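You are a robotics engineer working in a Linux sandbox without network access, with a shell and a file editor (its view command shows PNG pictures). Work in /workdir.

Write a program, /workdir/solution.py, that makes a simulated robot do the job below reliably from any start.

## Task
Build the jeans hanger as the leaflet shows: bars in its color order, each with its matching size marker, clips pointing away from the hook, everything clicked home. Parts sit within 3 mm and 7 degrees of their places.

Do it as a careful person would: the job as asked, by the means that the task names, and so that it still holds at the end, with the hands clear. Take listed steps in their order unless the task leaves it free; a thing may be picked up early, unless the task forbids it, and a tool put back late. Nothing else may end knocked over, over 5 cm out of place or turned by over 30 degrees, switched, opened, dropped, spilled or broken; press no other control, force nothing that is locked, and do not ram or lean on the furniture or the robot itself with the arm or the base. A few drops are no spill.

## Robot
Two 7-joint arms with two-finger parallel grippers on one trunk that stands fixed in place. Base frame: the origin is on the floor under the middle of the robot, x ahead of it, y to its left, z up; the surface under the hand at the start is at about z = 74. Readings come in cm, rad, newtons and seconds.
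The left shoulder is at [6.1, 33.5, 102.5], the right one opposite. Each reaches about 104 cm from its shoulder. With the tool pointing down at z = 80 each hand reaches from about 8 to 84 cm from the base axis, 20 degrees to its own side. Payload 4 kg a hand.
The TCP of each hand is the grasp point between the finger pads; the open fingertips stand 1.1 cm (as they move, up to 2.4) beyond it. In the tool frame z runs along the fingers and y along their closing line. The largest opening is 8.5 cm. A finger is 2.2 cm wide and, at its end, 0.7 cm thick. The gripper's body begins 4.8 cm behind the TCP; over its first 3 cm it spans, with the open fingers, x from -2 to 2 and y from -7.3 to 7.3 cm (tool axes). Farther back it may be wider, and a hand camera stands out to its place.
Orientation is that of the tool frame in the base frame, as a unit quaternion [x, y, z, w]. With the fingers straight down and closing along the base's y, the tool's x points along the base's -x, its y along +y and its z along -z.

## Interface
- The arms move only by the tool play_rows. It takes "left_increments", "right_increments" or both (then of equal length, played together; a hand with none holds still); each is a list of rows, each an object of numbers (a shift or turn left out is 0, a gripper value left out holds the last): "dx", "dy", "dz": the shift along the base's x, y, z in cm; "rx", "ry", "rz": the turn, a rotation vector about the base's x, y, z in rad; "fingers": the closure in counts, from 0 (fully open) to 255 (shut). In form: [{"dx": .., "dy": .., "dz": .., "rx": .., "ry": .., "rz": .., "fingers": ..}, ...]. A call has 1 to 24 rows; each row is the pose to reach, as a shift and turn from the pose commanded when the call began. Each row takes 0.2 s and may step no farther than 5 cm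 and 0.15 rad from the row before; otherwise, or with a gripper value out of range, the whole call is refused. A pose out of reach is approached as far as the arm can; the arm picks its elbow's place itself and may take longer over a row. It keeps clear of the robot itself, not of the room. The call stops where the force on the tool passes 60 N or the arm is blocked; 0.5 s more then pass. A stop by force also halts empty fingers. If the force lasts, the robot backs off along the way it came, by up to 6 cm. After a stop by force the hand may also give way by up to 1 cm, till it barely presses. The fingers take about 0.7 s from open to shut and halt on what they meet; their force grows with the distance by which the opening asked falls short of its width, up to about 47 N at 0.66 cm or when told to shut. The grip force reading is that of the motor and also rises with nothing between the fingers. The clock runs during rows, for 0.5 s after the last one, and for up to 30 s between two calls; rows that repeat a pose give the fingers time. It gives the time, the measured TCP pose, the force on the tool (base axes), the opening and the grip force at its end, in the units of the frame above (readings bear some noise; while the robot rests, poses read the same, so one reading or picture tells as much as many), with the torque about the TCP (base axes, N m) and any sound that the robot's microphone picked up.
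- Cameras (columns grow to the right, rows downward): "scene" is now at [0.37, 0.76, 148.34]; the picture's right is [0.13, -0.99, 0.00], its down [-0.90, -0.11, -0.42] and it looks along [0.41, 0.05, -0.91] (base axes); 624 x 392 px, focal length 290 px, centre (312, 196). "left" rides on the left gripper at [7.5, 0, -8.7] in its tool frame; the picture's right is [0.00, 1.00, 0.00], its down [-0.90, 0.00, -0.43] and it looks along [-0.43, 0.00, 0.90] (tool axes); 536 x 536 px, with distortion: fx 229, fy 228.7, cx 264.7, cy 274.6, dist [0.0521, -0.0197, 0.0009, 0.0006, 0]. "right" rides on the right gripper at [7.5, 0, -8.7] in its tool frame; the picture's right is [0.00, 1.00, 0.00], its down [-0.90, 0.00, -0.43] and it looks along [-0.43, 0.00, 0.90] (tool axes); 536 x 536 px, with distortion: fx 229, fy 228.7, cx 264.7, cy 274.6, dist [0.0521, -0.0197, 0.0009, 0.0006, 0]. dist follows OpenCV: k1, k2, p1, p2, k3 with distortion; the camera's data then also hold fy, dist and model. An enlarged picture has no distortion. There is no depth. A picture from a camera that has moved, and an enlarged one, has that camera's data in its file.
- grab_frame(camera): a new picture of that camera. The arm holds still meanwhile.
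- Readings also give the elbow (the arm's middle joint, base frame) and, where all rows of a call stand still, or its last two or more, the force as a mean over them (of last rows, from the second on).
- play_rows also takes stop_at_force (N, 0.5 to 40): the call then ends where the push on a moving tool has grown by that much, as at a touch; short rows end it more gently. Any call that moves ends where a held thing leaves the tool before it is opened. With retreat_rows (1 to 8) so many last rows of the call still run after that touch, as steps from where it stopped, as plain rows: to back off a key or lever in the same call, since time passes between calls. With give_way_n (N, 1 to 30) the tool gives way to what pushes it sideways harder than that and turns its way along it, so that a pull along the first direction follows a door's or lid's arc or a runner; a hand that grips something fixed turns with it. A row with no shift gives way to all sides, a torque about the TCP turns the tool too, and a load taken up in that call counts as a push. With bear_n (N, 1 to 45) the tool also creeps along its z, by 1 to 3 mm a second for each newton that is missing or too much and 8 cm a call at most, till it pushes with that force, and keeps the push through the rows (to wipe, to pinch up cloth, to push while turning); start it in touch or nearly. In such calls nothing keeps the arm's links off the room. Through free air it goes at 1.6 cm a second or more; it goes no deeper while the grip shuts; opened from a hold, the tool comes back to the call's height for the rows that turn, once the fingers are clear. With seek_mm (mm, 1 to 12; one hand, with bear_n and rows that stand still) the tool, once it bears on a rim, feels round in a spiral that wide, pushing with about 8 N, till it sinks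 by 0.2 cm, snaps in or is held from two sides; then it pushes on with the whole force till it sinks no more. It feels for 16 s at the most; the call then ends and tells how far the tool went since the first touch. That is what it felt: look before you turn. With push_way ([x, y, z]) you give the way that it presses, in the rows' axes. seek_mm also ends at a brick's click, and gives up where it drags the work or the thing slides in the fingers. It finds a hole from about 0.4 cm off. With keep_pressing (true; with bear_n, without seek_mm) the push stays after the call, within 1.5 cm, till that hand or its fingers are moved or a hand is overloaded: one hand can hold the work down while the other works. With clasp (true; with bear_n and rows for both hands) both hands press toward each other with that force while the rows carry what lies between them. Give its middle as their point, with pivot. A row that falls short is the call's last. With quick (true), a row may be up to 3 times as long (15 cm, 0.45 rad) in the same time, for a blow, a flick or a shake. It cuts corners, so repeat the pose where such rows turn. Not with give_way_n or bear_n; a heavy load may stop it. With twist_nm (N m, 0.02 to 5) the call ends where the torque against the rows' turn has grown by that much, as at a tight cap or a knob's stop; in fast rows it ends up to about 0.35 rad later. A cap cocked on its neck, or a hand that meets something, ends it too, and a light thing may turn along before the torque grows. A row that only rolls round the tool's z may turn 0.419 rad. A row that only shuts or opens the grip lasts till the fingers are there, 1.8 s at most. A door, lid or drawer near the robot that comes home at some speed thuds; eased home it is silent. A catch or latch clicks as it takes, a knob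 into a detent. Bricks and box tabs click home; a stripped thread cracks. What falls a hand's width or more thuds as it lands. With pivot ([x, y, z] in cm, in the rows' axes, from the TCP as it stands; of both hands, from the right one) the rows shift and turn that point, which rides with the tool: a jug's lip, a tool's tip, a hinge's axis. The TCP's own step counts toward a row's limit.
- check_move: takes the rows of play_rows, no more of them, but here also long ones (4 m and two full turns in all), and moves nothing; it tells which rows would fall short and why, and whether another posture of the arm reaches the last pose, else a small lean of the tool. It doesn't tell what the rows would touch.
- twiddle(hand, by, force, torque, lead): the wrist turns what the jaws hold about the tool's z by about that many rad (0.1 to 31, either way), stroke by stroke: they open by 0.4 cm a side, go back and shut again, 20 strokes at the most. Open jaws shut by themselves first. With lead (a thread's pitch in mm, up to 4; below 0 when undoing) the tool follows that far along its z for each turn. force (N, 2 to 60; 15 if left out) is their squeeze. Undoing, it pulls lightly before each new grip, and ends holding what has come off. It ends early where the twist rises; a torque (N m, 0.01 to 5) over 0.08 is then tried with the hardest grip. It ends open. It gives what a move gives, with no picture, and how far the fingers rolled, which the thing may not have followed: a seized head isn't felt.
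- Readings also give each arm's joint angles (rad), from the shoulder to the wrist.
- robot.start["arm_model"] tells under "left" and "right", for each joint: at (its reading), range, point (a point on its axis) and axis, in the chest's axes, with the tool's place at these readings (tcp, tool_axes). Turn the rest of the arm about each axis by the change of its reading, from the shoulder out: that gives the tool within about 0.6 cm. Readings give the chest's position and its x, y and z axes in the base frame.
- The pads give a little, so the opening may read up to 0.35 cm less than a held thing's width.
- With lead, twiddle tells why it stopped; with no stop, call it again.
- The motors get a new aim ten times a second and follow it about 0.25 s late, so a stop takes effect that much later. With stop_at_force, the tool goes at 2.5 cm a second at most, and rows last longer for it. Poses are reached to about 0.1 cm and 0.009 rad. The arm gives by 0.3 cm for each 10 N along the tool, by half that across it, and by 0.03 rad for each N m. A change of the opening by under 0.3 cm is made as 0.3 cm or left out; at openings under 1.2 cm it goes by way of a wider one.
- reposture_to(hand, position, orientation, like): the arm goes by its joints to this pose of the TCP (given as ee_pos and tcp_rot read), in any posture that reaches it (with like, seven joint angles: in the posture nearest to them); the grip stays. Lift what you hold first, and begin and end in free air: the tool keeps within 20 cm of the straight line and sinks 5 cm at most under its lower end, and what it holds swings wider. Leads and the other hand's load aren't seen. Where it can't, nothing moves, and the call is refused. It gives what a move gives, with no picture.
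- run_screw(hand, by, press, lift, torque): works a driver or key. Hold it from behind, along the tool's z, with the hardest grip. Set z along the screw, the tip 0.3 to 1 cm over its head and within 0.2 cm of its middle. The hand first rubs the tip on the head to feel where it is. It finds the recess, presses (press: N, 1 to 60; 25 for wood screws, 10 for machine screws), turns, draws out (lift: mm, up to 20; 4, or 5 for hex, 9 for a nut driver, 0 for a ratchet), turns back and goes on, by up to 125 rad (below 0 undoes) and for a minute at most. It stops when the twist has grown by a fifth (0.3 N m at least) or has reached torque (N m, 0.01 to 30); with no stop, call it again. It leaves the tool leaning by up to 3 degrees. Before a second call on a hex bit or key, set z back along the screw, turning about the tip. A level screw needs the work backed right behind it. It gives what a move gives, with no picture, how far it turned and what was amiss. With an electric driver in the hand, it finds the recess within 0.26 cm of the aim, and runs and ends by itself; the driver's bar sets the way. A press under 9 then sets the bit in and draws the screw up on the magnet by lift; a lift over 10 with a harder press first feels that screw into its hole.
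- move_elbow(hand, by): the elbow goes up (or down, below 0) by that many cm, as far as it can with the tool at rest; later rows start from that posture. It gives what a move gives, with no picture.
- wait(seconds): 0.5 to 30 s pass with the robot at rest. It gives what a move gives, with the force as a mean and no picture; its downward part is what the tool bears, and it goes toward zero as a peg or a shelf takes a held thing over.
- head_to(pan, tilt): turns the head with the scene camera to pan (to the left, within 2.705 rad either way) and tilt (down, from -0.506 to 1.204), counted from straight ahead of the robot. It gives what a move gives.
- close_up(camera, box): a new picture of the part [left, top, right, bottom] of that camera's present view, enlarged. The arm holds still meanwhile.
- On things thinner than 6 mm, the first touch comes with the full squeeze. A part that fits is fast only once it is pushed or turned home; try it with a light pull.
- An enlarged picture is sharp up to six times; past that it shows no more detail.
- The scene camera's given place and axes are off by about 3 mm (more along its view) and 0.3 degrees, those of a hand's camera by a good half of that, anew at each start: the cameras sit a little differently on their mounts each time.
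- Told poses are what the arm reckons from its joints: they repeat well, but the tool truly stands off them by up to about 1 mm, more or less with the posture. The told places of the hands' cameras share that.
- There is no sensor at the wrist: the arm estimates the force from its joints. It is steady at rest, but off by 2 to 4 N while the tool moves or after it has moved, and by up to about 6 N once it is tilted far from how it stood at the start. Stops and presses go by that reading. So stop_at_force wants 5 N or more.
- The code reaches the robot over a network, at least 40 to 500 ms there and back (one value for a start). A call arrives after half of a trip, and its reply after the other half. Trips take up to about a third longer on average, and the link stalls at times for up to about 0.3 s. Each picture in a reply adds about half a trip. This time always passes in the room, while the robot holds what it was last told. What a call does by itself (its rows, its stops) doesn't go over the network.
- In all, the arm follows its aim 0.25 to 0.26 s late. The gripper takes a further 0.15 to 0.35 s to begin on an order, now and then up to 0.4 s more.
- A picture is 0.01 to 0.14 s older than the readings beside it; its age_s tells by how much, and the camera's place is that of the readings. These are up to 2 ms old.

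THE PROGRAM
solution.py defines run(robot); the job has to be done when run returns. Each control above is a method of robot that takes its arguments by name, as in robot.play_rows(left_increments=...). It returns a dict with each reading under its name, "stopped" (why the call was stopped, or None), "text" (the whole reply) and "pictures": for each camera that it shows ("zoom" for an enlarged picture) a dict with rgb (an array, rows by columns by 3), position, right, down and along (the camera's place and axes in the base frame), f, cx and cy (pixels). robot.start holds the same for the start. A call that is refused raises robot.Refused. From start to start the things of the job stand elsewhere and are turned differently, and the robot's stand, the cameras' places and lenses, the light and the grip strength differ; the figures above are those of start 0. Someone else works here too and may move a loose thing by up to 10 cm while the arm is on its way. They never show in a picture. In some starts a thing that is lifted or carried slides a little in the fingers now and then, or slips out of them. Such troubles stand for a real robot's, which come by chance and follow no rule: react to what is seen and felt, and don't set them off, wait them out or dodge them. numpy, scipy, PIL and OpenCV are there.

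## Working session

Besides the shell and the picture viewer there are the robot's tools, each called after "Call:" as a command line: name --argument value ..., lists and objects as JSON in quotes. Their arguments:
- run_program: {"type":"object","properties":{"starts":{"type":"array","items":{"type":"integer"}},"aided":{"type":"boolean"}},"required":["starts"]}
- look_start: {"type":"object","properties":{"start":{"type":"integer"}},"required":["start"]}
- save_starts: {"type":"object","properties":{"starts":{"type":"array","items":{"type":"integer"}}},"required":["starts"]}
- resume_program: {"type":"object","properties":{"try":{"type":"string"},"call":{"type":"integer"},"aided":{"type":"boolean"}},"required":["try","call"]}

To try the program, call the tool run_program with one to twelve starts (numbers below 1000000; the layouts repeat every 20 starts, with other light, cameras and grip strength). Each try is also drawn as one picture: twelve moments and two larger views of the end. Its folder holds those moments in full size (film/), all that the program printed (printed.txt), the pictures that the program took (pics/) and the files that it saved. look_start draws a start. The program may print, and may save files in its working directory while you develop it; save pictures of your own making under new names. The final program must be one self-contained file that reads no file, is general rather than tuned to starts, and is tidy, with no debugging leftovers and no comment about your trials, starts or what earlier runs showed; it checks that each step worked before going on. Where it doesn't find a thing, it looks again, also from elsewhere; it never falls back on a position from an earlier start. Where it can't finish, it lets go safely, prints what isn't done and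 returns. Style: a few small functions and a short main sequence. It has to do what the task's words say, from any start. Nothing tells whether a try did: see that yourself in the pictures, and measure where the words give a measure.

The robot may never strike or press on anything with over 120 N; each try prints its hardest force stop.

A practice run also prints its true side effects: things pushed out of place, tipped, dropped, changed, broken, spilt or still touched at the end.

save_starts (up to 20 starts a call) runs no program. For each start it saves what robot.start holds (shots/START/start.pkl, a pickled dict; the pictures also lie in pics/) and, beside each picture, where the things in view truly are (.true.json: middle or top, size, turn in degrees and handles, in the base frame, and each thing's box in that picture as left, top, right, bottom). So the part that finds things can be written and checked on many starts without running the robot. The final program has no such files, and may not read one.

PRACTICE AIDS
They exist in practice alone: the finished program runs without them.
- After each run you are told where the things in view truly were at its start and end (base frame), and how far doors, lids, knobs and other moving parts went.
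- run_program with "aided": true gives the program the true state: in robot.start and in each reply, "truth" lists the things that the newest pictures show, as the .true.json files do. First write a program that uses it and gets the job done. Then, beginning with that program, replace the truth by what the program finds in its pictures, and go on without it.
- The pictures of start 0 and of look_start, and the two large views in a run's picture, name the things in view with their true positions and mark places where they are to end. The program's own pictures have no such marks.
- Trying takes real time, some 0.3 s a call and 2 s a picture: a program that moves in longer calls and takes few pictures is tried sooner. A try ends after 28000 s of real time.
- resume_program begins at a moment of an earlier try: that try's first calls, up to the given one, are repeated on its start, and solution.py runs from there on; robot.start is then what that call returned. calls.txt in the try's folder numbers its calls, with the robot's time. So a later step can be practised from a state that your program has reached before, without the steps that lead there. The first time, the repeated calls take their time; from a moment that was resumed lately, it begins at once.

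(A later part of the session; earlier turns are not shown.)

```bash
cd /workdir; cat src/f_bench.py src/g_plan.py
```

```text
# ---------------------------------------------------------------- what lies where

COLOURS = ("pink", "teal", "yellow", "purple")
TABLE = 74.0
WORK_MIDDLE, WORK_REACH = np.array([50, 5, TABLE]), np.array([32, 58])
WORK_AREA = level_grid(WORK_MIDDLE, WORK_REACH, TABLE, 0.5)


class Trouble(Exception):
    """A step didn't go as planned."""


class Part:
    def __init__(self, kind, colour, place=None):
        self.kind, self.colour, self.place, self.seat = kind, colour, place, None
        self.name = f"{colour} {kind.name}"

    @property
    def middle(self):
        return apply(self.place, self.kind.middle)


class Bench:
    """The robot's arms and scene camera, and what is known of the table."""

    def __init__(self, robot):
        self.robot, self.arms = robot, [Arm(robot, "left"), Arm(robot, "right")]
        self.scene, self.table, self.board, self.level = None, None, None, TABLE + 0.5
        self.frame, self.parts = Part(FRAME, "white"), []
        self.standing = np.zeros((0, 3))

    def set_frame(self, place):
        self.frame.place = FRAME.lying(FRAME.settled(place)[0], apply(place, FRAME.middle), self.level)
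        for part in self.parts:
            if part.seat is not None:
                part.place = self.frame.place @ part.seat

    def loose(self):
        return [part for part in self.parts if part.seat is None]

    def in_sight(self):
        return [part for part in self.loose() if part.place is not None]

    def others(self, part=None):
        return [other for other in (self.frame, *self.parts) if other is not part and other.place is not None]

    def blocks(self, part=None, spot=None):
        """The blocks of all other parts, or of those near a spot."""
        near = [other for other in self.others(part)
                if spot is None or np.linalg.norm(other.middle - spot) < other.kind.length / 2 + 6]
        return [apply(other.place, other.kind.blocks) for other in near]

    def inside_board(self, spots):
        """How far the spots lie inside the edge of the board that the kit lies on."""
        return -depth_outside(self.board, np.reshape(spots, (-1, 3)))[:, 0].reshape(np.shape(spots)[:-1])

    def ground(self, spot):
        """About how high a part at this spot rests."""
        return np.interp(self.inside_board(spot), (-1.5, 1.5), (TABLE, self.level))


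def find_frame(bench, look):
    """The frame's pose in the pictures that `look` takes, or None."""
    whole = look()
    for _, rough in outline_matches(whole, whole.colours["white"], FRAME, WORK_MIDDLE, 28, bench.level)[:3]:
        view = look(apply(rough, FRAME.corners * 1.25))
        found = best_fit([view], FRAME, around(rough, 0.5), slack=(1, 1, 0.5, 0.002, 0.002, 0.1),
                         others=[apply(rough @ part.seat, part.kind.blocks) for part in bench.parts if part.seat is not None])
        note('frame', found.share, found.place)
        if found.share > 0.6:
            return found.place
    return None


def largest_patch(view, colour, level):
    """The outline on a level of the largest patch of a colour in the work area, bridging the things on it."""
    grid = level_grid(WORK_MIDDLE, WORK_REACH + 4, level, 3)
    looks = sample(view.colours[colour], view.pixels(grid), cv2.BORDER_CONSTANT)
    patches = cv2.morphologyEx(np.uint8(looks > 0.5), cv2.MORPH_OPEN, np.ones((3, 3)))
    _, labels = cv2.connectedComponents(cv2.morphologyEx(patches, cv2.MORPH_CLOSE, np.ones((3, 21))))
    return cv2.convexHull(np.float32(grid[labels == np.bincount(labels[labels > 0], minlength=2).argmax(), :2]))[:, 0]


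def find_surfaces(bench):
    view = bench.scene.close_up(WORK_AREA)
    bench.board = planes_of(prism(cv2.boxPoints(cv2.minAreaRect(largest_patch(view, "board", bench.level))), 0, 200)[None])
    bench.table = np.insert(largest_patch(view, "white", TABLE), 2, TABLE, axis=1)


def distance_to(known, points):
    return min((depth_outside(planes_of(blocks), points).min() for blocks in known), default=np.inf)


def tidied(kind, place):
    """The pose without a tilt that is too small to be real, and a bar without any roll about its length."""
    if kind is BAR:
        place = nudged(place, turn=np.arctan2(place[2, 0], place[2, 2]) * place[:3, 1], about=apply(place, kind.middle))
    flat, tilt = kind.settled(place)
    return flat if tilt < 0.22 / np.sqrt(kind.length) else place


def examine(bench, part, view, spot):
    """The part's pose near a spot in a view, and how far that can be trusted: above 1 it is likely, 2 is the most.

    Where it doesn't seem to lie on the ground, it is sought on top of the other parts."""
    kind, known, ground, results = part.kind, bench.blocks(part, spot), bench.ground(spot), []
    beside = distance_to(known, spot[None]) - kind.length / 2
    tumbles = len(kind.rests) > 1 and min(abs(bench.inside_board(spot)) - kind.length / 2, beside) < 1.5
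    for rise in (0, 0.4, 1, 1.6, 2.3):
        level = ground + rise
        found = identify(view, part.colour, kind, view.on_level(spot, level + 1), level, known, tumbles or rise > 0, part.place)
        trust, points = found.share and found.share + agreement(view, kind, part.colour, found.place), apply(found.place, kind.cloud)
        support = min(distance_to(known, points), points[:, 2].min() - ground)
        results.append((trust - max(abs(support) - 0.15, 0) * (1 if support < 0 else 0.4), trust, tidied(kind, found.place)))
        note('rise', rise, found, support, results[-1])
        score, trust, place = max(results, key=lambda result: result[0])
        if score > 1.35 or beside > 0:
            break
    return place, trust


def search(bench, part, whole, look):
    """Looks for a part all over a view, and closely at the likeliest spots."""
    kind, best = part.kind, (1, None)
    known = [blocks for blocks, other in zip(bench.blocks(), bench.others()) if other.colour == part.colour]
    tall = bench.standing[bench.standing[:, 2] > TABLE + 2.5, None] + box(-0.6, 0.6, -0.6, 0.6, -0.6, 0.6)
    likeness = whole.colours[part.colour] * whole.outline([bench.table]) * (1 - whole.outline(tall))
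    for _ in range(6):
        likeness[cv2.dilate(whole.outline(np.concatenate([NOTHING, *known])), np.ones((3, 3))) > 0] = 0
        matches = outline_matches(whole, likeness, kind, WORK_MIDDLE, WORK_REACH, bench.level)
        if not matches or matches[0][0] < 0.13 or best[0] > 1.25:
            break
        spot, half = apply(matches[0][1], kind.middle), kind.length / 2 + 4
        place, trust = examine(bench, part, look(spot + box(-half, half, -half, half, 0, 0)), spot)
        note(part.name, 'search', matches[0][0], spot, trust)
        best = max(best, (trust, place), key=lambda result: result[0])
        known.append(apply(matches[0][1], kind.blocks))
    part.place = best[1]


def read_leaflet(view, spot):
    """The bars' colours from the hook outward as the leaflet's last panel shows them, or None."""
    paper = np.median(sample(view.rgb, view.pixels(level_grid(spot, (1, 10), spot[2], 3))), (0, 1))
    view.rgb = view.rgb * paper.mean() / paper
    scale, masks = view.scale(spot), [np.float32(view.colours[colour] > 0.6) for colour in COLOURS]
    window = (round(7 * scale), round(3 * scale))
    least = np.min([cv2.boxFilter(mask, -1, window, normalize=False) for mask in masks], 0)
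    count, _, _, middles = cv2.connectedComponentsWithStats(np.uint8(least > 0.04 * scale ** 2))
    if count < 2:
        return None
    middle = max(middles[1:], key=lambda panel: panel[0])
    inked = [np.argwhere(mask)[:, ::-1] for mask in masks]
    strokes = np.array([np.median(ink[np.all(np.abs(ink - middle) < (5 * scale, 2 * scale), 1)], 0) for ink in inked])
    order = np.argsort(strokes[:, 0])
    pitch = (strokes[order[-1]] - strokes[order[0]]) / 3
    if np.abs(np.diff(strokes[order, 0]) - pitch[0]).max() > 0.25 * pitch[0]:
        return None
    beyond = strokes.mean(0) + np.array([[-2.58], [2.58]]) * pitch
    left, right = sample(cv2.GaussianBlur(view.tone, (0, 0), 0.3 * scale), beyond[None])[0].sum(1)
    return [COLOURS[k] for k in (order if left < right else order[::-1])]


# ---------------------------------------------------------------- choosing grasps

LEANS = np.radians([0, -12, -24, 20, 48, 58])
BUILT_ROOM = planes_of(np.array([box(-13, 23, -16.5, 16.5, -9, 9), box(-27, -13, -7, 7, -9, 9)]))

Job = collections.namedtuple("Job", "kind colour seat")
Grasp = collections.namedtuple("Grasp", "cost arm tool width opening")
Plan = collections.namedtuple("Plan", "cost part grasp goal seats")


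@functools.lru_cache
def hand_shape(*gaps):
    blocks = np.concatenate([WRIST_BLOCKS, *map(hand_blocks, gaps)])
    return planes_of(blocks), blocks.reshape(-1, 3)


class Room:
    """What a hand has to keep clear of while it handles a part: things that stand, and the other, low parts."""

    def __init__(self, bench, part=None):
        self.bench = bench
        self.low = np.vstack([np.zeros((0, 3))] + [apply(other.place, other.kind.cloud) for other in bench.others(part)])
        self.taken = cKDTree(np.vstack([self.low, bench.standing])[:, :2])

    def clearance(self, tool, *gaps, low=True):
        """How far the hand at these openings stays from the things around, counted up to 1 cm; 0 on the ground."""
        (planes, corners), least = hand_shape(*gaps), 1
        tips = apply(tool, corners)
        tips = tips[tips[:, 2] < self.bench.level + 0.25]
        if len(tips) and np.any((tips[:, 2] < TABLE + 0.3) | (self.bench.inside_board(tips) > -0.8)):
            return 0
        for points, margin in ((self.bench.standing, 0.5), (self.low, 0))[:1 + low]:
            local = apply(inverse(tool), points)
            local = local[np.all((local > corners.min(0) - 1.5) & (local < corners.max(0) + 1.5), 1)]
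            least = min(least, depth_outside(planes, local).min() - margin) if len(local) else least
        return least

    def space_at(self, spots):
        """How far the spots lie from other things, from the finished hanger and from the board's edge."""
        from_hanger = depth_outside(BUILT_ROOM, apply(inverse(self.bench.frame.place), spots)).min(1) + 1
        return np.min([self.taken.query(spots[:, :2])[0], from_hanger, self.bench.inside_board(spots)], 0)

    def free_spots(self, kind, near):
        """Spots on the board that may have room for such a part: the near and roomy ones first."""
        spots = level_grid(WORK_MIDDLE, WORK_REACH, self.bench.level, 0.6).reshape(-1, 3)
        space = self.space_at(spots)
        order = np.argsort(np.linalg.norm(spots - near, axis=1) - 12 * np.minimum(space, kind.length / 2 + 3))
        return spots[order[space[order] > 2.2]]


def bite(kind, hold, width):
    """How far both pads reach over the faces of a part with this pose in the hand."""
    x, y, z = apply(hold, kind.cloud).T
    under_pads = ((side * y > width / 2 - 0.2) & (np.abs(x) < 1.2) for side in (1, -1))
    return fingertip(width) - max(z[under].min(initial=9) for under in under_pads)


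def grasp_along(room, arm, kind, place, grip, closing, approach):
    """The deepest and roomiest grasp with this closing line and approach, or None."""
    spot, axes, found = apply(place, grip.spot), np.column_stack([np.cross(closing, approach), closing, approach]), []
    for depth in (0.55, 0.35, 0.15, -0.1, -0.3, -0.5, -0.7):
        tool = pose(spot + (depth - fingertip(grip.width)) * approach, axes)
        if not arm.in_range(tool) or arm.tries(tool) > 1 or bite(kind, inverse(tool) @ place, grip.width) < 0.35:
            break
        for play in (1.2, 0.6):
            clear = room.clearance(tool, grip.width, grip.width + play)
            cost = 3 * max(0.8 - clear, 0) + (1.2 - play) + 3 * (0.55 - depth) + arm.effort(tool)
            found += [Grasp(cost, arm, tool, grip.width, grip.width + play)] if clear > 0.1 else []
            if clear > 0.8:
                return min(found, key=lambda grasp: grasp.cost)
    return min(found, key=lambda grasp: grasp.cost, default=None)


def seating_plans(room, part, place, seat):
    """Ways to take a part that is about upright straight to its seat."""
    kind, grip = part.kind, part.kind.grips[0]
    for arm, flip, side in itertools.product(room.bench.arms, kind.flips, (1, -1)[:3 - len(kind.flips)]):
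        taken = place @ flip
        closing = side * taken[:3, :3] @ grip.across
        grasp = place[2, 2] > 0.86 and grasp_along(room, arm, kind, taken, grip, closing, -taken[:3, 2])
        for seat_flip in kind.flips if grasp else ():
            tool = room.bench.frame.place @ seat @ seat_flip @ inverse(taken) @ grasp.tool
            if arm.in_range(tool) and room.clearance(tool, grip.width, low=False) > 0.5:
                yield Plan(grasp.cost + 0.2 * abs(arm.twist(tool)) + 2 * max(arm.strain(tool), 0), part, grasp, tool, True)


def turning_grasps(room, kind, place):
    """Grasps of a part, each with the tool's and the part's pose when it is put down at the origin, by their cost."""
    options = []
    for arm, grip, side, lean in itertools.product(room.bench.arms, kind.grips, (1, -1), LEANS):
        closing = side * place[:3, :3] @ grip.across
        approach = apply(pose(turn=lean * closing), unit(closing * closing[2] - Z))
        grasp = abs(closing[2]) < 0.5 and grasp_along(room, arm, kind, place, grip, closing, approach)
        for last_lean in LEANS if grasp else ():
            tool = pose(turn=DOWN) @ pose(turn=last_lean * Y)
            held = tool @ inverse(grasp.tool) @ place
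            (lying, tipping), heights = kind.settled(held), apply(held, kind.corners)[:, 2]
            fall = max(0, heights.min() + 0.3 - apply(tool, hand_shape(grip.width)[1])[:, 2].min())
            if tipping < kind.steadiness(lying) - 0.26 and fall < 0.5 and kind.can_rest(lying):
                risk = 4 * tipping + 4 * fall + abs(lean) + 0.3 * abs(last_lean) + 0.5 * np.ptp(heights)
                shift = -apply(held, kind.middle) * (1, 1, 0) + (0.05 + fall - heights.min()) * Z
                options.append((grasp.cost + risk - 10 * lying[2, 2], grasp, nudged(tool, shift), kind.lying(lying, (0, 0), 0)))
    return sorted(options, key=lambda option: option[0])


def leads_on(room, part, place, seat, strain):
    """Whether the part could be seated from this pose, or at least be turned more upright, within this strain."""
    if place[2, 2] > 0.86:
        return any(plan.cost < 4.4 * strain and plan.grasp.arm.strain(plan.grasp.tool) < strain and plan.grasp.arm.strain(plan.goal) < 1
                   for plan in seating_plans(room, part, place, seat))
    return any(lying[2, 2] > place[2, 2] + 0.5 and grasp.arm.strain(grasp.tool) < strain
               for _, grasp, _, lying in turning_grasps(room, part.kind, place))


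def put_down_with(room, part, grasp, tool, lying, way, is_good):
    """The tool's pose for putting a part down anew with this grasp and the wrist rolled this way, or None."""
    arm, spots = grasp.arm, room.free_spots(part.kind, part.middle)
    for spot, twist in itertools.product(spots[::1 + len(spots) // 250], np.arange(0.1, 2.7, 0.4)):
        move = pose(spot, (arm.heading(pose(spot)) + way * twist + np.pi) * Z)
        goal, place = move @ tool, move @ lying
        anew = np.linalg.norm(spot - part.middle) + 7 * np.linalg.norm(turn_between(part.place, place)) > 6
        if (anew and arm.strain(goal) < 0.5 and room.space_at(apply(place, part.kind.cloud)).min() > 0.9
                and room.clearance(goal, grasp.width, grasp.width + 1.2) > 0.7 and is_good(place)):
            return goal
    return None


def staging_plans(room, part, seat):
    """Ways to put a part down on a free spot of the board, more upright or easier to take than it is now."""
    for strain, (cost, grasp, tool, lying) in itertools.product((0.5, 1), turning_grasps(room, part.kind, part.place)):
        for way in np.copysign(1, grasp.arm.twist(grasp.tool)) * np.array([1, -1]):
            goal = put_down_with(room, part, grasp, tool, lying, way, lambda place: leads_on(room, part, place, seat, strain))
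            if goal is not None:
                yield Plan(cost, part, grasp, goal, False)


def ease(room, part):
    return min((option[0] for option in turning_grasps(room, part.kind, part.place)), default=np.inf)


def plans_for(bench, parts, seat, direct):
    """Ways to bring one of these parts to the seat (if `direct`) or else a step nearer to it, the best first."""
    rooms = [(Room(bench, part), part) for part in parts]
    straight = [plan for room, part in rooms if direct for plan in seating_plans(room, part, part.place, seat)]
    yield from sorted(straight, key=lambda plan: plan.cost)
    for room, part in sorted(rooms, key=lambda pair: ease(*pair)):
        yield from itertools.islice(staging_plans(room, part, seat), 16)


def matching(bench, job):
    return [part for part in bench.in_sight() if (part.kind, part.colour) == (job.kind, job.colour)]


def in_the_way(bench, job):
    """The loose parts that lie where this job's part, or the fingers that seat it, have to go."""
    margin = 0.5 + 1.9 * np.abs(job.kind.grips[0].across)
    low, high = job.kind.cloud.min(0) - margin, job.kind.cloud.max(0) + margin
    clouds = {part: apply(inverse(bench.frame.place @ job.seat) @ part.place, part.kind.cloud) for part in bench.in_sight()}
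    return [part for part, points in clouds.items() if np.any(np.all((points > low) & (points < high), 1))]


def choices(bench, jobs):
    """What could be moved next, as (parts, seat, whether they may go straight there), the most useful first.

    Clips go on from the hook outward, which leaves room for the fingers; other parts may overtake each other."""
    for job in jobs[:1 if jobs[0].kind is CLIP else None]:
        wanted, blockers = matching(bench, job), in_the_way(bench, job)
        yield blockers or wanted, job.seat, len(blockers) < 2 and all(part in wanted for part in blockers)
    wanted = matching(bench, jobs[0])
    yield [other for other in bench.in_sight() if other not in wanted and any(
        np.linalg.norm(other.middle - part.middle) < 7 for part in wanted)], jobs[0].seat, False
```

```bash
cd /workdir; cat src/h_move.py; cat src/i_build.py
```

```text
# ---------------------------------------------------------------- getting about, and looking round

def raised(tool, height):
    return nudged(tool, max(0, height - tool[2, 3]) * Z)


def routes(bench, start, goal):
    """Ways between two poses, the low and direct ones first: each goes up, across and down."""
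    for height in bench.level + np.array([7, 14, 21]):
        first, last = raised(start, height), raised(goal, height)
        middle = np.array([WORK_MIDDLE[0] - 4, (first[1, 3] + last[1, 3]) / 2, height])
        for via in ([], [pose(first[:3, 3], last[:3, :3])], [pose(last[:3, 3], first[:3, :3])],
                    [pose(middle, first[:3, :3]), pose(middle, last[:3, :3])]):
            yield [first, *via, last, goal]


def gate(bench, arm):
    """Where an arm changes between moving in rows, low over the work, and swinging high above it."""
    return tool_pose((46, 25 * arm.sign, bench.level + 21), np.pi)


def check_way(arm, arrived):
    check_held(arm)
    if not arrived:
        raise Trouble(f"the {arm.side} arm was stopped on its way")


def check_held(arm):
    if arm.part and arm.gap < min(grip.width for grip in arm.part.kind.grips) - 0.5:
        name, arm.part = arm.part.name, None
        raise Trouble(f"the {name} slipped out of the fingers")


def descend(bench, arm):
    if arm.aloft:
        check_way(arm, arm.swing(gate(bench, arm)))
        arm.aloft = False


def steer(bench, arm, goal, gap=None):
    """Moves a hand and what it holds over the parts and round whatever stands."""
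    room, standing, gaps = Room(bench), cKDTree(bench.standing), {round(arm.gap, 1), round(gap or arm.gap, 1)}

    def margins(tool):
        load = standing.query(apply(tool @ arm.hold, arm.part.kind.cloud))[0].min() - 1 if arm.part else 1
        return np.minimum([room.clearance(tool, *gaps, low=False), load, (arm.span(tool) - 25) / 4,
                           (72 - arm.span(tool)) / 4, 4 * arm.slant(tool)], 1)

    def shortfall(route):
        return np.maximum(needed - np.min([margins(tool) for tool in arm.path(route, 2, 0.1)], 0), 0).sum()

    descend(bench, arm)
    needed = np.minimum(margins(arm.aim), margins(goal)) - 0.1
    route = next((route for route in routes(bench, arm.aim, goal) if not shortfall(route)), None)
    check_way(arm, arm.move(*(route or min(routes(bench, arm.aim, goal), key=shortfall)), gap=gap, step=3.5))


def rise(bench, arm):
    if not arm.aloft:
        try:
            steer(bench, arm, gate(bench, arm))
        except Trouble:
            arm.move(raised(arm.aim, bench.level + 21))
    arm.aloft = True


def soar(bench, arm, goal):
    """Rises clear of the work and swings to a pose high above the table."""
    rise(bench, arm)
    check_way(arm, arm.swing(goal))


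def park(bench, but=None):
    """Takes the arms out of the way and out of the scene camera's view."""
    for arm in bench.arms[::-1]:
        if arm is not but and not arm.parked:
            soar(bench, arm, tool_pose((28, arm.sign * 72, bench.level + 21), arm.sign * 0.75 * np.pi))
            arm.parked = True


def travel(bench, arm, goal, gap=None):
    park(bench, but=arm)
    steer(bench, arm, goal, gap)


def lookouts(bench):
    """Gives the scene camera's way of taking pictures, and then a hand camera's from one place after another."""
    park(bench)
    yield bench.scene.close_up
    for arm, (x, y, lean) in itertools.product(bench.arms[::-1], ((48, 8, 0.7), (36, 8, 0), (36, 42, 0), (50, 35, 0.7))):
        park(bench, but=arm)
        soar(bench, arm, tool_pose((x, arm.sign * y, TABLE + 26), np.pi, -lean * Y))
        arm.grip(WIDE_OPEN)
        yield arm.look


def first_found(bench, name, finder):
    """What the finder makes of the first lookout from which it sees anything."""
    for look in lookouts(bench):
        found = finder(look)
        if found is not None:
            return found
    raise Trouble(f"the {name} can't be made out")


def find_parts(bench):
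    """Finds the frame and all loose parts afresh."""
    bench.set_frame(first_found(bench, "frame", functools.partial(find_frame, bench)))
    for part in bench.loose():
        part.place = None
    for look in lookouts(bench):
        whole = look(WORK_AREA)
        for part in bench.loose():
            if part.place is None:
                search(bench, part, whole, look)
        if bench.in_sight() == bench.loose():
            return


def look_round(bench, arm):
    """Looks over this arm's side of the table, calibrates its camera and measures the frame with it.

    Gives the points of whatever stands there, and the frame's pose or None."""
    (x, y, _), yaw, views = bench.frame.middle, arm.sign * np.pi / 2, []
    outlook = tool_pose((x + 5, y + 24 * arm.sign - 10, TABLE + 32), yaw, -0.4 * Y)
    park(bench, but=arm)
    for shift in ((0, 0, 0), (0, -5 * arm.sign, 0), (-4.5, 0, -2)):
        soar(bench, arm, nudged(outlook, shift))
        views.append(arm.look())
    for shift in (-9, -5, -13):
        travel(bench, arm, tool_pose((x, y + shift * arm.sign, bench.level + 13), yaw), 6)
        if arm.calibrate():
            break
    travel(bench, arm, tool_pose((x, y - 2, bench.level + 15), yaw), WIDE_OPEN)
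    frame = find_frame(bench, arm.look)
    return standing_points(views, TABLE + 4.5), frame


def survey(bench):
    """Learns the table: the frame, the board, whatever stands around, and where the cameras truly sit."""
    park(bench)
    bench.robot.head_to(pan=0, tilt=0.89)
    bench.scene = Camera(bench.robot, "scene", bench.robot.grab_frame(camera="scene")["pictures"]["scene"])
    bench.set_frame(first_found(bench, "frame", functools.partial(find_frame, bench)))
    find_surfaces(bench)
    points, frames = zip(*(look_round(bench, arm) for arm in bench.arms))
    frames = [place for place in frames if place is not None]
    if not frames:
        raise Trouble("the hands' cameras don't see the frame")
    bench.standing, bench.level = columns_under(np.vstack(points), TABLE), np.mean([place[2, 3] for place in frames])
    bench.set_frame(frames[-1])
    park(bench)
    seen = find_frame(bench, bench.scene.close_up)
    if seen is not None and np.linalg.norm((seen - bench.frame.place)[:3, 3]) < 2:
        bench.scene.correct(bench.scene.whole, seen, bench.frame.place)
        find_surfaces(bench)


def colour_order(bench):
    """Reads the bars' order off the leaflet that stands behind the frame."""
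    offset = bench.standing - bench.frame.middle
    sheet = bench.standing[(offset[:, 0] > 0) & (np.abs(offset[:, 1]) < 26) & (offset[:, 2] < 14)]
    if not len(sheet):
        raise Trouble("no leaflet stands behind the frame")
    spot = np.array([np.percentile(sheet[:, 0], 15), np.median(sheet[:, 1]), TABLE + 9])
    return first_found(bench, "leaflet", lambda look: read_leaflet(look(spot + box(0, 0, -24, 24, -10, 10)), spot))


# ---------------------------------------------------------------- taking parts and putting them down

def best_plan(bench, parts, seat, direct):
    """The best of the plans for these parts that the robot can reach, or None."""
    for plan in plans_for(bench, parts, seat, direct):
        park(bench, but=plan.grasp.arm)
        descend(bench, plan.grasp.arm)
        if plan.grasp.arm.reaches(*(nudged(tool, up * Z) for tool in (plan.grasp.tool, plan.goal) for up in (6, 0, 6))):
            return plan
    return None


def look_at(bench, arm, part):
    """Measures a loose part and its neighbours from the hand."""
    spot, half = part.middle, part.kind.length / 2 + 5
    view = arm.look(spot + box(-half, half, -half, half, 0, 0))
    place, trust = examine(bench, part, view, spot)
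    note('look', part, place, trust, view)
    if trust < 1.1:
        raise Trouble(f"the {part.name} isn't where it was")
    part.place = place
    for other in bench.in_sight():
        if other is not part and np.linalg.norm(other.middle - spot) < half + 2:
            found = fit([view], other.kind, other.place, slack=(0.5, 0.5, 0.1, 0.03, 0.03, 0.1), widest=0.5)
            other.place = found.place if found.share > 0.75 else other.place


def approach(bench, plan, seat, direct):
    """Hovers over the planned grasp, looks at the part and plans anew from what it sees."""
    last = plan.grasp
    try:
        for _ in range(2):
            last = plan.grasp
            travel(bench, last.arm, nudged(last.tool, 6 * Z), last.opening)
            look_at(bench, last.arm, plan.part)
            plan = best_plan(bench, [plan.part], seat, direct)
            if plan is None or np.linalg.norm(turn_between(last.tool, plan.grasp.tool)) < 0.5:
                return plan
        return plan
    finally:
        last = plan.grasp if plan else last
        last.arm.tried.append(last.tool)


def take(bench, part, grasp):
    """Grips the part and lifts it."""
    arm, closing = grasp.arm, grasp.tool[:3, 1]
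    up = unit(Z - closing * closing[2])
    travel(bench, arm, nudged(grasp.tool, 5 * up), grasp.opening)
    arm.move(nudged(grasp.tool, 3 * up))
    if not arm.lower(3, 8, 0.45, up) and arm.pose[2, 3] > grasp.tool[2, 3] + 0.3:
        raise Trouble(f"the fingers met something beside the {part.name}")
    arm.grip(0)
    if not -0.4 < arm.gap - grasp.width < 0.2:
        arm.grip(grasp.opening)
        raise Trouble(f"the fingers missed the {part.name}")
    arm.part, arm.hold = part, inverse(arm.pose) @ part.place
    arm.hold[1, 3] = (inverse(grasp.tool) @ part.place)[1, 3]
    part.place = None
    arm.move(nudged(arm.aim, 5 * Z), step=2)
    check_held(arm)


def let_go(bench, arm, height):
    """Lowers the held part till it rests or the TCP is at this height, opens the fingers and rises."""
    part, kind = arm.part, arm.part.kind
    if not arm.lower(arm.aim[2, 3] - height, 6):
        arm.move(nudged(arm.aim, 0.1 * Z))
    resting = kind.settled(arm.pose @ arm.hold)[0]
    part.place, arm.part = kind.lying(resting, apply(resting, kind.middle), bench.level), None
    arm.grip(min(arm.gap + 1.2, WIDE_OPEN))
    arm.move(nudged(arm.aim, 5 * Z), step=1.5)


def put_down(bench, arm, goal):
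    travel(bench, arm, nudged(goal, 5 * Z))
    arm.move(nudged(goal, 2.4 * Z))
    check_held(arm)
    let_go(bench, arm, goal[2, 3])


# ---------------------------------------------------------------- turning a bar that has rolled over

def roll_of(arm):
    """By how many quarter turns about the tool's x the held bar is rolled, as its collars show it."""
    view, held, axes = arm.look(apply(arm.pose, box(3, 8, -3, 3, 2, 3))), arm.pose @ arm.hold, arm.pose[:3, :3]
    fits = {}
    for quarters in (0, 1, -1, 2):
        guesses = [nudged(held, 0.3 * slide * axes[:, 0], quarters * np.pi / 2 * axes[:, 0], apply(held, 0.6 * Z))
                   for slide in sorted(range(-4, 5), key=abs)]
        fits[quarters] = best_fit([view], COLLARED, guesses, 0.97, slack=(0.5, 0.05, 0.1, 0.01, 0.02, 0.01), axes=axes, widest=0.35)
    note('roll', arm, view, fits)
    best = max(fits, key=lambda quarters: fits[quarters].merit - 6 * abs(quarters))
    return best if fits[best].share > 0.85 else 0


def hand_over(bench, giver, way):
    """Passes the held bar to the other hand, which takes it a quarter turn (`way`, 1 or -1) round its length."""
    taker, grip = bench.arms[giver is bench.arms[0]], pose(-apply(giver.hold, 0.6 * Z))
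    middle = tool_pose((46, 0, bench.level + 12), np.pi / 2 * (1 + way * giver.sign) + 0.45 * way)
    travel(bench, giver, middle @ pose(turn=-way * np.pi / 4 * X) @ grip)
    grasp = giver.pose @ inverse(grip) @ pose(turn=way * np.pi / 2 * X) @ pose(turn=np.pi * Z) @ grip
    steer(bench, taker, grasp @ pose(-7 * Z), 3.5)
    if taker.move(grasp, step=1, stop_at_force=10):
        taker.grip(0)
    held = abs(taker.gap - giver.gap) < 0.15
    note('handed', giver.gap, taker.gap, giver.push, taker.push)
    if held:
        taker.part, taker.hold, giver.part = giver.part, giver.hold, None
    free = giver if held else taker
    free.grip(3.5)
    free.move(free.aim @ pose(-7 * Z), step=2)
    if not held:
        raise Trouble(f"the {taker.side} hand missed the bar")
    return taker


def right_way_up(bench, arm):
    """Passes the held bar from hand to hand till it is upright in the fingers, and gives the arm that holds it."""
    for _ in range(4):
        quarters = roll_of(arm)
        if not quarters:
            break
        arm = hand_over(bench, arm, int(np.sign(quarters)))
    return arm


# ---------------------------------------------------------------- seating parts

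def sight_held(arm, views):
    """Measures how the part sits in the fingers, where it may have slid or turned."""
    axes, held = arm.pose[:3, :3], arm.pose @ arm.hold
    guesses = [nudged(held, 0.5 * axes @ way, turn * axes[:, 1], apply(arm.pose, 2 * Z))
               for turn in (0, 0.15, -0.15) for way in (0 * X, X, -X, Z, -Z)]
    found = best_fit(views, arm.part.kind, guesses, 0.93, slack=(0.5, 0.05, 0.5, 0.01, 0.2, 0.01), axes=axes, widest=0.5)
    note('held', arm, found, views)
    if found.share < 0.65:
        raise Trouble(f"the {arm.part.name} doesn't sit in the fingers as it should")
    arm.hold = inverse(arm.pose) @ found.place


def sight_seat(bench, arm, seat):
    """Measures the held part and its seat in the same pictures, and gives the tool's pose that seats the part."""
    kind = arm.part.kind
    views = [arm.look(), arm.look(apply(arm.pose, box(6, 13, -4, 4, 2, 5) if kind is BAR else box(-3, 5, -4.2, 4.2, 2, 5)))]
    sight_held(arm, views if kind is BAR else views[1:])
    cover = [apply(arm.pose @ arm.hold, kind.blocks)]
    frame = best_fit(views, FRAME, around(bench.frame.place, 0.5), 0.8, slack=(1, 1, 0.1, 0.003, 0.003, 0.05),
                     others=cover + bench.blocks(bench.frame), widest=0.5)
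    note('sight', arm, frame, views)
    if frame.share < (0.65 if kind in (HOOK, BAR) else 0.5):
        raise Trouble("the frame isn't where it was")
    bench.set_frame(frame.place)
    base = frame.place
    for bar in bench.parts:
        if kind is not BAR and bar.kind is BAR and bar.seat is not None and bar.seat[0, 3] == seat[0, 3]:
            found = fit(views[1:], BAR, base @ bar.seat, slack=(0.1, 0.1, 0.03, 0.001, 0.001, 0.002),
                        others=cover + bench.blocks(bar), widest=0.2)
            note('bar', found, base @ bar.seat)
            if found.share < 0.55:
                raise Trouble(f"the {bar.name} isn't where it was")
            base = found.place @ inverse(bar.seat)
    return max(arm.poses_for(base @ seat), key=lambda tool: tool[:3, 0] @ arm.pose[:3, 0])


def line_up(bench, arm, goal, seat):
    """Brings the held part just over its seat by sight, and gives the tool's pose that seats it."""
    over = (arm.part.kind.drop + 0.7) * Z
    for _ in range(3):
        clear = arm.move(nudged(goal, over), step=1, stop_at_force=10)
        check_held(arm)
        if not clear:
            raise Trouble(f"something is in the way of the {arm.part.name}")
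        last, goal = goal, sight_seat(bench, arm, seat)
        if np.abs(goal - last).max() < 0.6:
            break
    arm.move(nudged(goal, over))
    return goal


def insert(arm, goal):
    """Lowers the held part into its seat, feeling for it if it stands on the rim. Tells whether it went in."""
    drop = arm.part.kind.drop

    def is_in():
        note('height', arm, goal)
        return arm.clicked or arm.pose[2, 3] - goal[2, 3] < drop - 0.55

    arm.settle(nudged(goal, (drop + 0.25) * Z))
    arm.clicked = False
    arm.lower(drop + 0.4, 6, 0.2)
    for feel in ({}, {"seek_mm": 2.5}):
        if not is_in():
            arm.bear(10, **feel)
    if is_in() and not arm.clicked:
        arm.move(pose(arm.pose[:3, 3], goal[:3, :3]))
        arm.bear(28)
    return is_in()


def press_home(arm, kind, place):
    """Presses on a part with the shut fingertips, harder and harder till it clicks."""
    top = apply(place, (0, kind.grips[0].spot[1], kind.corners[:, 2].max()))
    arm.move(pose(top + (fingertip(0) + 1.2) * Z, arm.aim[:3, :3]))
    arm.grip(0)
    arm.lower(2.2, 6, 0.2)
    for _ in range(20):
        if arm.clicked or arm.push > 50:
            break
        arm.move(nudged(arm.aim, -0.2 * Z))
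        note('pushing', arm)
    arm.move(nudged(arm.pose, 3 * Z), step=1)


def seat_part(bench, arm, goal, seat):
    """Carries the held part over its seat and clicks it home."""
    part = arm.part
    travel(bench, arm, nudged(goal, (part.kind.drop + 2.2) * Z))
    for _ in range(4):
        goal = line_up(bench, arm, goal, seat)
        if insert(arm, goal):
            break
    else:
        raise Trouble(f"the {part.name} doesn't find its seat")
    check_held(arm)
    part.place, arm.part = arm.pose @ arm.hold, None
    arm.grip(arm.gap + 0.55)
    arm.move(nudged(arm.aim, 4 * Z), step=1)
    if not arm.clicked:
        press_home(arm, part.kind, part.place)
    note('seated', part, arm)
    if not arm.clicked:
        raise Trouble(f"the {part.name} doesn't click")
    part.seat, part.place = seat, bench.frame.place @ seat


# ---------------------------------------------------------------- the job

def put_back(bench, arm, tool):
    """Puts what the hand holds down at this pose, or else where it is."""
    if arm.part and arm.in_range(tool):
        with contextlib.suppress(Trouble):
            put_down(bench, arm, tool)
    if arm.part:
        let_go(bench, arm, tool[2, 3])


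def carry_out(bench, plan, seat):
    """Takes the plan's part to its goal. If that fails, the part is put back."""
    arm, goal = plan.grasp.arm, plan.goal
    note('take', plan)
    take(bench, plan.part, plan.grasp)
    try:
        if plan.seats and plan.part.kind is BAR:
            arm = right_way_up(bench, arm)
            goal = min(arm.poses_for(bench.frame.place @ seat), key=arm.effort)
        if plan.seats:
            seat_part(bench, arm, goal, seat)
        else:
            put_down(bench, arm, goal)
    finally:
        for arm in bench.arms:
            put_back(bench, arm, plan.grasp.tool)


def advance(bench, jobs):
    """Moves one part for these jobs: to its seat if it can, or else to a better place."""
    for arm in filter(Arm.askew, bench.arms):
        rise(bench, arm)
    for parts, seat, direct in choices(bench, jobs):
        plan = best_plan(bench, parts, seat, direct)
        if plan:
            plan = approach(bench, plan, seat, direct)
            return plan and carry_out(bench, plan, seat)
    raise Trouble(f"no {jobs[0].colour} {jobs[0].kind.name} can be taken")


def fit_one(bench, jobs):
    """Moves parts till one of these jobs is done. After any trouble it looks at the whole table again."""
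    lost, troubles = False, 0
    for arm in bench.arms:
        arm.tried.clear()
    for _ in range(12):
        try:
            if lost:
                find_parts(bench)
            lost = False
            advance(bench, jobs)
        except (Trouble, bench.robot.Refused) as trouble:
            print(f"Looking again: {trouble}.")
            lost, troubles = True, troubles + 1
        if len(open_jobs(bench, jobs)) < len(jobs):
            return
        if troubles > 5:
            break
    raise Trouble(f"a {jobs[0].kind.name} couldn't be fitted")


def open_jobs(bench, jobs):
    return [job for job in jobs if all(part.seat is not job.seat for part in bench.parts)]


def steps_of(order):
    """The leaflet's steps, each a list of the parts to fit with their seats in the frame's axes."""
    return [[Job(HOOK, "black", pose((-15.25, 0, 0.4)))],
            [Job(BAR, colour, pose((x, 0, 0.8))) for x, colour in zip(POCKETS, order)],
            [Job(CLIP, "black", pose((x, -CLIP_SEAT, 0.4))) for x in POCKETS],
            [Job(CLIP, "black", pose((x, CLIP_SEAT, 0.4))) for x in POCKETS],
            [Job(MARKER, colour, pose((x, 0, 0.4))) for x, colour in zip(POCKETS, order)]]


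def run(robot):
    bench = Bench(robot)
    try:
        survey(bench)
        steps = steps_of(colour_order(bench))
        bench.parts = [Part(job.kind, job.colour) for step in steps[1:] + steps[:1] for job in step]
        find_parts(bench)
        note('surveyed', bench)
        for step in steps:
            for _ in step:
                fit_one(bench, open_jobs(bench, step))
        print("The hanger is built.")
    except (Trouble, robot.Refused) as trouble:
        print(f"Not finished: {trouble}. Not fitted: {', '.join(part.name for part in bench.loose()) or 'any part'}.")
    with contextlib.suppress(Trouble, robot.Refused):
        park(bench)
```

```bash
cd /workdir; cat dev/debug.py dev/chaos.py; cat dev/t_look.py dev/t_look2.py dev/t_survey.py dev/log.sh dev/sum.sh
```

```text
# ================================================================ practice only
import pickle, time, traceback
np.set_printoptions(precision=2, suppress=True, linewidth=200)
DBG = dict(truth={}, n=0, calls=0, clock=0)


def eul(T):
    return np.r_[T[:3, 3], np.degrees(Rotation.from_matrix(T[:3, :3]).as_euler('xyz'))]


LOGFILE, _print = open('log.txt', 'w'), print


def say(*a):
    _print('[%d %.0fs]' % (DBG['calls'], DBG['clock']), *a, flush=True, file=LOGFILE)


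def print(*a):
    say(*a)
    _print('[%d]' % DBG['calls'], *a, flush=True)


def true_of(part, place):
    c = [t for t in DBG.get('last', []) if part.kind.name in t['name'] and (part.colour in ('black', 'white') or part.colour in t['name'])
         and ('hanger' in t['name'] or 'size' in t['name'])]
    if not c:
        return ''
    mid = apply(place, (part.kind.cloud.min(0) + part.kind.cloud.max(0)) / 2)
    t = min(c, key=lambda t: np.linalg.norm(t['centre'] - mid))
    m = 360 / len(part.kind.flips)
    return 'err %s yaw %.0f tilt %.0f/%s' % (mid - t['centre'], (np.degrees(np.arctan2(place[1, 0], place[0, 0])) - t['yaw'] + m / 2) % m - m / 2,
                                             np.degrees(np.arccos(np.clip(place[2, 2], -1, 1))), t['tilt'])


def draw(tag, view, items):
    im = (255 * (view.rgb[:, :, ::-1] / 255.) ** 0.7).astype(np.uint8).copy()
    for shape, place in items:
        pts, _, _, rim = seen_edges(view, shape, place, ())
        for p, q in zip(view.pixels(pts), rim):
            cv2.circle(im, tuple(np.int32(np.round(p * 8))), 5, (0, 255, 0) if q else (0, 0, 255), -1, cv2.LINE_AA, 3)
    cv2.imwrite('d%04d_%s.jpg' % (DBG['calls'], tag), im, [1, 80])


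def dump(tag, **data):
    def pack(v):
        if isinstance(v, View):
            return dict(rgb=cv2.imencode('.png', v.rgb)[1], told=v.told, mount=v.mount.copy(), f=v.f, centre=v.centre, screens=v.screens)
        return [pack(x) for x in v] if isinstance(v, (list, tuple)) else v
    b = DBG['bench']
    state = dict(frame=b.frame.place, level=b.level, board=b.board, parts=[(p.kind.name, p.colour, p.place, p.seat) for p in b.parts], truth=DBG.get('last'))
    pickle.dump({**state, **{k: pack(v) for k, v in data.items()}}, open('p%04d_%s.pkl' % (DBG['calls'], tag), 'wb'))


JOINTS = open('joints.txt', 'w')


def print_joints(arm, reply, options):
    _print(DBG['calls'], round(reply['clock']), arm.side[0], 'S' if 'swing' in options else 'R', *np.round(arm.pose[:3, 3]), *np.round(reply[arm.side + '_joint angles'], 2),
           round(arm.slant(arm.pose), 2), round(arm.twist(arm.pose), 2), file=JOINTS, flush=True)


def note(tag, *a):
    if tag == 'played':
        arm, reply, options = a
        print_joints(arm, reply, options)
        if reply['stopped'] or 'out of reach' in reply['text'] or 'snap' in reply['text'] or 'heard' in reply['text'] or 'seek_mm' in options:
            lines = [l[:90] for l in reply['text'].split('\n') if not l.startswith(('left_', 'right_', 'chest', 'head', 'clock', 'stops so', 'left joints', 'right joints'))]
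            say('   ', arm.side, options, 'z %.2f f %.0f gap %.2f' % (arm.pose[2, 3], arm.push, arm.gap), ' / '.join(lines)[:260])
    elif tag == 'settled':
        if a[0] > 3:
            say('    settled', *a)
    elif tag == 'frame':
        say('frame %.2f' % a[0], eul(a[1]), true_of(DBG['bench'].frame, a[1]))
    elif tag == 'look':
        part, place, trust, view = a
        say('look', part.name, '%.2f' % trust, eul(place), true_of(part, place))
        draw('look', view, [(part.kind, place)])
        dump('look', view=view, name=part.name, guess=part.place, place=place)
    elif tag == 'take':
        plan = a[0]
        lean = lambda T: round(np.degrees(np.arcsin(T[2, 0])))
        say('TAKE', plan.part.name, plan.grasp.arm.side, 'seat' if plan.seats else 'stage',
            'cost %.1f w %.1f o %.1f' % (plan.grasp.cost, plan.grasp.width, plan.grasp.opening), lean(plan.grasp.tool), lean(plan.goal),
            plan.grasp.tool[:3, 3], plan.goal[:3, 3])
    elif tag == 'held':
        arm, found, views = a
        say('  held', arm.part.kind.name, '%.2f' % found.share, eul(inverse(arm.pose @ arm.hold) @ found.place), true_of(arm.part, found.place), 'gap %.2f' % arm.gap)
        draw('held', views[0], [(arm.part.kind, found.place)])
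        dump('held', views=views, name=arm.part.name, hold=arm.hold, tool=arm.pose, in_hand=found.place, gap=arm.gap)
    elif tag == 'sight':
        arm, frame, views = a
        say('  sight %.2f' % frame.share, eul(inverse(DBG['bench'].frame.place) @ frame.place))
        if frame.share < 0.8:
            draw('sight', views[0], [(FRAME, frame.place)])
            dump('sight', views=views, name=arm.part.name, hold=arm.hold, tool=arm.pose, found=frame.place, gap=arm.gap)
    elif tag == 'roll':
        arm, view, fits = a
        say('  roll', {k: (round(f.merit), round(float(f.share), 2)) for k, f in fits.items()}, true_of(arm.part, arm.pose @ arm.hold))
        dump('roll', view=view, hold=arm.hold, tool=arm.pose, name=arm.part.name)
    elif tag == 'bar':
        found, guess = a
        say('  bar %.2f' % found.share, eul(inverse(guess) @ found.place))
    elif tag == 'height':
        arm, goal = a
        line = ('  height', arm.part.kind.name, '%.2f' % (arm.pose - goal)[2, 3], 'off', str((inverse(goal) @ arm.pose)[:2, 3]), 'turn', str(np.degrees(turn_between(goal, arm.pose))), 'f %.0f' % arm.push)
        if DBG.get('line') != line:
            say(*line)
        DBG['line'] = line
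    elif tag == 'pushing':
        say('  pushing z %.2f f %.0f' % (a[0].pose[2, 3], a[0].push), a[0].clicked)
    elif tag == 'seated':
        say('SEATED', a[0].name, a[1].clicked)
    elif tag == 'surveyed':
        b = a[0]
        say('surveyed level %.2f' % b.level, 'missing', [p.name for p in b.parts if p.place is None])
        dump('survey', standing=b.standing)
    elif len(a) and isinstance(a[0], str) and a[0] == 'search':
        if a[3] < 1.25:
            say('search', tag, '%.2f' % a[1], a[2], '%.2f' % a[3])
    else:
        say(tag, *a)


class Spy:
    def __init__(self, robot):
        self._robot, self.start, self.Refused = robot, robot.start, robot.Refused

    def __getattr__(self, name):
        def call(**kw):
            DBG['calls'] += 1
            reply = getattr(self._robot, name)(**kw)
            DBG['clock'] = reply.get('clock', DBG['clock'])
            if reply.get('truth') and reply.get('pictures'):
                DBG['last'] = reply['truth']
            if name == 'check_move' and 'every row' not in reply['text']:
                say('  check_move:', reply['text'][:170])
            return reply
        return call


_run, _Bench, _play = run, Bench, Arm.play


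class Bench(_Bench):
    def __init__(self, robot):
        super().__init__(robot)
        DBG['bench'] = self


def _spy_play(self, *a, **k):
    DBG['arm'] = self
    return _play(self, *a, **k)


Arm.play = _spy_play


def run(robot):
    t = time.time()
    try:
        _run(Spy(robot))
    except Exception:
        print(traceback.format_exc())
    print('real %.0f s cpu %.0f' % (time.time() - t, time.process_time()))


# ================================================================ practice only: let go of parts on purpose to practise recovery
CHAOS = dict(rng=None, armed=False, count=collections.Counter(), rate=dict(clip=0.3, marker=0.45, bar=0.15, hook=0.3))
_take, _move = take, Arm.move


def take(bench, part, grasp):
    if CHAOS['rng'] is None:
        CHAOS['rng'] = np.random.default_rng(int(bench.robot.start['pictures']['scene']['rgb'].sum()))
    CHAOS['armed'] = False
    _take(bench, part, grasp)
    CHAOS['armed'] = CHAOS['rng'].random() < CHAOS['rate'][part.kind.name] and CHAOS['count'][part] < 2


def _chaos_move(self, *goals, gap=None, step=4.5, **options):
    if CHAOS['armed'] and self.part and len(goals) > 1:
        CHAOS['armed'] = False
        CHAOS['count'][self.part] += 1
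        poses = self.path(goals, step)
        cut = CHAOS['rng'].integers(1, len(poses) + 1)
        self.play(poses[:cut])
        say('DROP', self.part.name, self.pose[:3, 3], 'in frame', apply(inverse(DBG['bench'].frame.place), self.pose[:3, 3]))
        self.play([self.aim], min(self.gap + 0.7, 8.5))
        self.play([nudged(self.aim, 2 * Z)])
        self.play([self.aim], 0)
        return False
    return _move(self, *goals, gap=gap, step=step, **options)


Arm.move = _chaos_move
_find_parts = find_parts


def find_parts(bench):
    _find_parts(bench)
    for part in bench.loose():
        if CHAOS['count'][part] or part.kind is CLIP:
            if part.place is None:
                say('FOUND NOT', part.name)
            elif CHAOS['count'][part] or np.all(np.abs(apply(inverse(bench.frame.place), part.middle)[:2]) < (20, 17)):
                say('found', part.name, apply(inverse(bench.frame.place), part.middle), true_of(part, part.place))
exec(open('/workdir/dev/data.py').read())
import os
def truth_for(D,kind,colour,place):
    c=[t for t in D['truth'] or [] if kind.name in t['name'] and (colour=='black' or colour in t['name']) and ('hanger' in t['name'] or 'size' in t['name'])]
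    mid=apply(place,(kind.cloud.min(0)+kind.cloud.max(0))/2)
    c=[t for t in c if np.linalg.norm(t['centre']-mid)<4]
    return min(c,key=lambda t:np.linalg.norm(t['centre']-mid)) if c else None
def error(kind,place,t):
    mid=apply(place,(kind.cloud.min(0)+kind.cloud.max(0))/2); m=360/len(kind.flips)
    yaw=(np.degrees(np.arctan2(place[1,0],place[0,0]))-t['yaw']+m/2)%m-m/2
    return mid-t['centre'], yaw*(abs(place[2,0])<0.9), np.degrees(np.arccos(np.clip(place[2,2],-1,1)))-t['tilt']
def cases(pattern='01[6-9]_start*/p*_look'):
    for f,D in dumps(pattern):
        colour,k=D['name'].split(); kind=K[k]; b=bench_of(D)
        part=min((p for p in b.parts if p.name==D['name'] and p.place is not None),key=lambda p:np.abs(p.place-D['guess']).max())
        yield f,D,b,part,unpack(D['view']),truth_for(D,kind,colour,D['place'])
if __name__=='__main__':
    n=collections.Counter(); rows=[]
    for f,D,b,part,v,t in cases():
        n[part.kind.name,t is not None]+=1
        if t:
            e,y,tl=error(part.kind,D['place'],t)
            if np.abs(e).max()>0.3 or abs(y)>5 or abs(tl)>7: print(f[14:],part.name,e,round(y),round(tl),t['tilt'])
    print(n)
__name__='x'
exec(open('/workdir/dev/t_look.py').read())
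k,n=int(sys.argv[1]),int(sys.argv[2]); rng=np.random.default_rng(k); T=[]; seen=collections.Counter(); out=[]
for i,(f,D,b,part,v,t) in enumerate(cases(sys.argv[3] if len(sys.argv)>3 else '01[6-9]_start*/p*_look')):
    key=f.split('/')[3],part.name,tuple(np.round(part.middle[:2]/3))
    seen[key]+=1
    if i%n!=k or (seen[key]>2 and part.kind is not MARKER) or part.kind is BAR: continue
    spot=part.middle+np.r_[rng.uniform(-.7,.7,2),0]; part.place=None
    t0=time.time(); place,trust=examine(b,part,v,spot); T.append(time.time()-t0); out.append(trust)
    d=np.degrees(angle_apart(part.kind,place,D['place']))
    e,y,tl=error(part.kind,place,t) if t else (np.zeros(3),0,0)
    if np.abs(e).max()>0.3 or abs(y)>5 or abs(tl)>7 or d>6 or trust<1.3: print(f[14:],part.name,'%.2f'%trust,'vs old %.0f'%d,eul(place)[3:].round(),e,round(y),round(tl),t and t['tilt'],flush=True)
print(len(T),np.mean(T),np.percentile(out,[5,25,50]))
exec(open('/workdir/dev/data.py').read())
LOG=[]
def note(*a): LOG.append(a)
class FakeScene:
    def __init__(s,S): s.S=S; s.n=0
    def close_up(s,camera,box):
        s.n+=1; W=s.S['scene']; l,t,r,b=box; f=W['f']*624/(r-l)
        p=dict(W,f=f,cx=(W['cx']-l)*f/W['f'],cy=(W['cy']-t)*f/W['f'])
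        v=View(p,np.eye(4)); px=np.stack(np.meshgrid(np.arange(624),np.arange(392)),-1)
        pts=apply(v.pose,np.dstack([(px-v.centre)/v.f,np.ones((392,624))])*50)
        out=np.zeros((392,624,3),np.uint8)
        for q in sorted([s.S[k] for k in ('scene','tile0','tile1','tile2','tile3','leaflet')],key=lambda q:q['f']):
            u=View(q,np.eye(4)); pp=u.pixels(pts); src=u.rgb if u.f<1.3*f else cv2.GaussianBlur(u.rgb,(0,0),0.4*u.f/f)
            m=u.holds(pp,1); out[m]=sample(src,pp)[m]
        p['rgb']=out; return dict(pictures=dict(zoom=p))
def desc(kind,P):
    c=apply(P,kind.middle); return np.r_[c,np.degrees(np.arctan2(P[1,0],P[0,0])),np.degrees(np.arccos(np.clip(P[2,2],-1,1)))]
def fake_bench(S):
    b=Bench.__new__(Bench); r=FakeScene(S); b.robot=r; b.scene=Camera(r,'scene',S['scene']); b.level=74.6; b.frame,b.parts=Part(FRAME,'white'),[]; return b
if __name__=='__main__':
  for i in map(int,sys.argv[1:]):
    S=load(i); b=fake_bench(S); b.standing=pickle.load(open(f'/workdir/dev/cache/stand{i}.pkl','rb')); t=time.time(); T=S['truth']
    b.frame.place=find_frame(b,b.scene.close_up); ok=True; d=np.array(T[0]['centre'])-b.frame.middle
    F=FRAME.lying(pose(turn=np.radians(T[0]['yaw'])*Z),T[0]['centre'],74.6); b.scene.correct(b.scene.whole,b.frame.place,F); b.set_frame(F)
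    find_surfaces(b)
    v=mkview(S['leaflet']); order=read_leaflet(v,b.frame.middle+[25,0,8])
    print(i,ok,np.round(d,1),np.round(np.r_[b.board.min(0),b.board.max(0)]-np.tile(b.frame.middle[:2],2),1),order and ''.join(o[:2] for o in order),'%.1fs'%(time.time()-t))
    b.parts=[Part(BAR,c) for c in COLOURS]+[Part(MARKER,c) for c in COLOURS]+[Part(CLIP,'black') for _ in range(8)]+[Part(HOOK,'black')]
    whole=b.scene.close_up(WORK_AREA); n=b.robot.n
    for p in b.parts:
        LOG.clear(); search(b,p,whole,b.scene.close_up); ok=p.place is not None
        if not ok or max(l[4] for l in LOG)<1.2 or sorted([0]+[l[4] for l in LOG])[-2]>0.9: print('  ',i,p.name,' | '.join('%.2f %s %.2f'%(l[2],np.round(l[3][:2]),l[4]) for l in LOG))
        if not ok: print('   MISSING',p.name); continue
        c=[t for t in T if p.kind.name in t['name'] and (p.colour=='black' or p.colour in t['name'])]
        if not c: continue
        tr=min(c,key=lambda t:np.linalg.norm(t['centre']-p.middle)); d=desc(p.kind,p.place)-[*tr['centre'],tr['yaw'],tr['tilt']]; m=360/len(p.kind.flips); d[3]=(d[3]+m/2)%m-m/2
        if p.kind is HOOK: d[:2]*=np.linalg.norm(d[:2])>3
        if np.abs(d[3:]).max()>12 or np.abs(d[:3]).max()>0.8: print('   BAD',p.name,tr['tilt'],np.round(d,1))
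    print('   pics',b.robot.n-n,'%.0fs'%(time.time()-t))
    pickle.dump(dict(frame=b.frame.place,board=b.board,parts=[(p.kind.name,p.colour,p.place) for p in b.parts]),open(f'/workdir/dev/cache/survey{i}.pkl','wb'))
#!/bin/bash
# tidy a try's log
sed -E -e 's/(left|right) joints allow a turn about the tool.s z of: \[[^]]*\] \/ //' -e 's/stops so far: [0-9]+(, the hardest at [0-9]+ N)? \/ //' -e 's/stopped in row ([0-9]+) \((left|right) hand\): /r\1 /' -e 's/the force on the tool changed by as much.*/touch/' -e "s/'push_way': \[0, 0, -1\],? ?//" -e 's/the (left|right) tool went since the first touch:/went/' -e 's/ +/ /g' /workdir/runs/$1/log.txt
#!/bin/bash
# summary of a batch: dev/sum.sh 019
for r in /workdir/runs/$1_start*; do t=$(basename $r); L=$r/log.txt
echo "$t: seated $(grep -c 'SEATED.*True' $L) staged $(grep -c 'TAKE.* stage' $L) seeks $(grep -c seek_mm $L) pushes $(grep -c 'pushing.*True' $L) handed $(grep -c handed $L) checks $(grep -c check_move $L) reach $(grep -c 'out of reach' $L) maxq1 $(awk '{a=$8<0?-$8:$8; if(a>m)m=a; if($4=="R"&&(n==""||$9<n))n=$9} END{print m, "minq2", n}' $r/joints.txt)"; done
```

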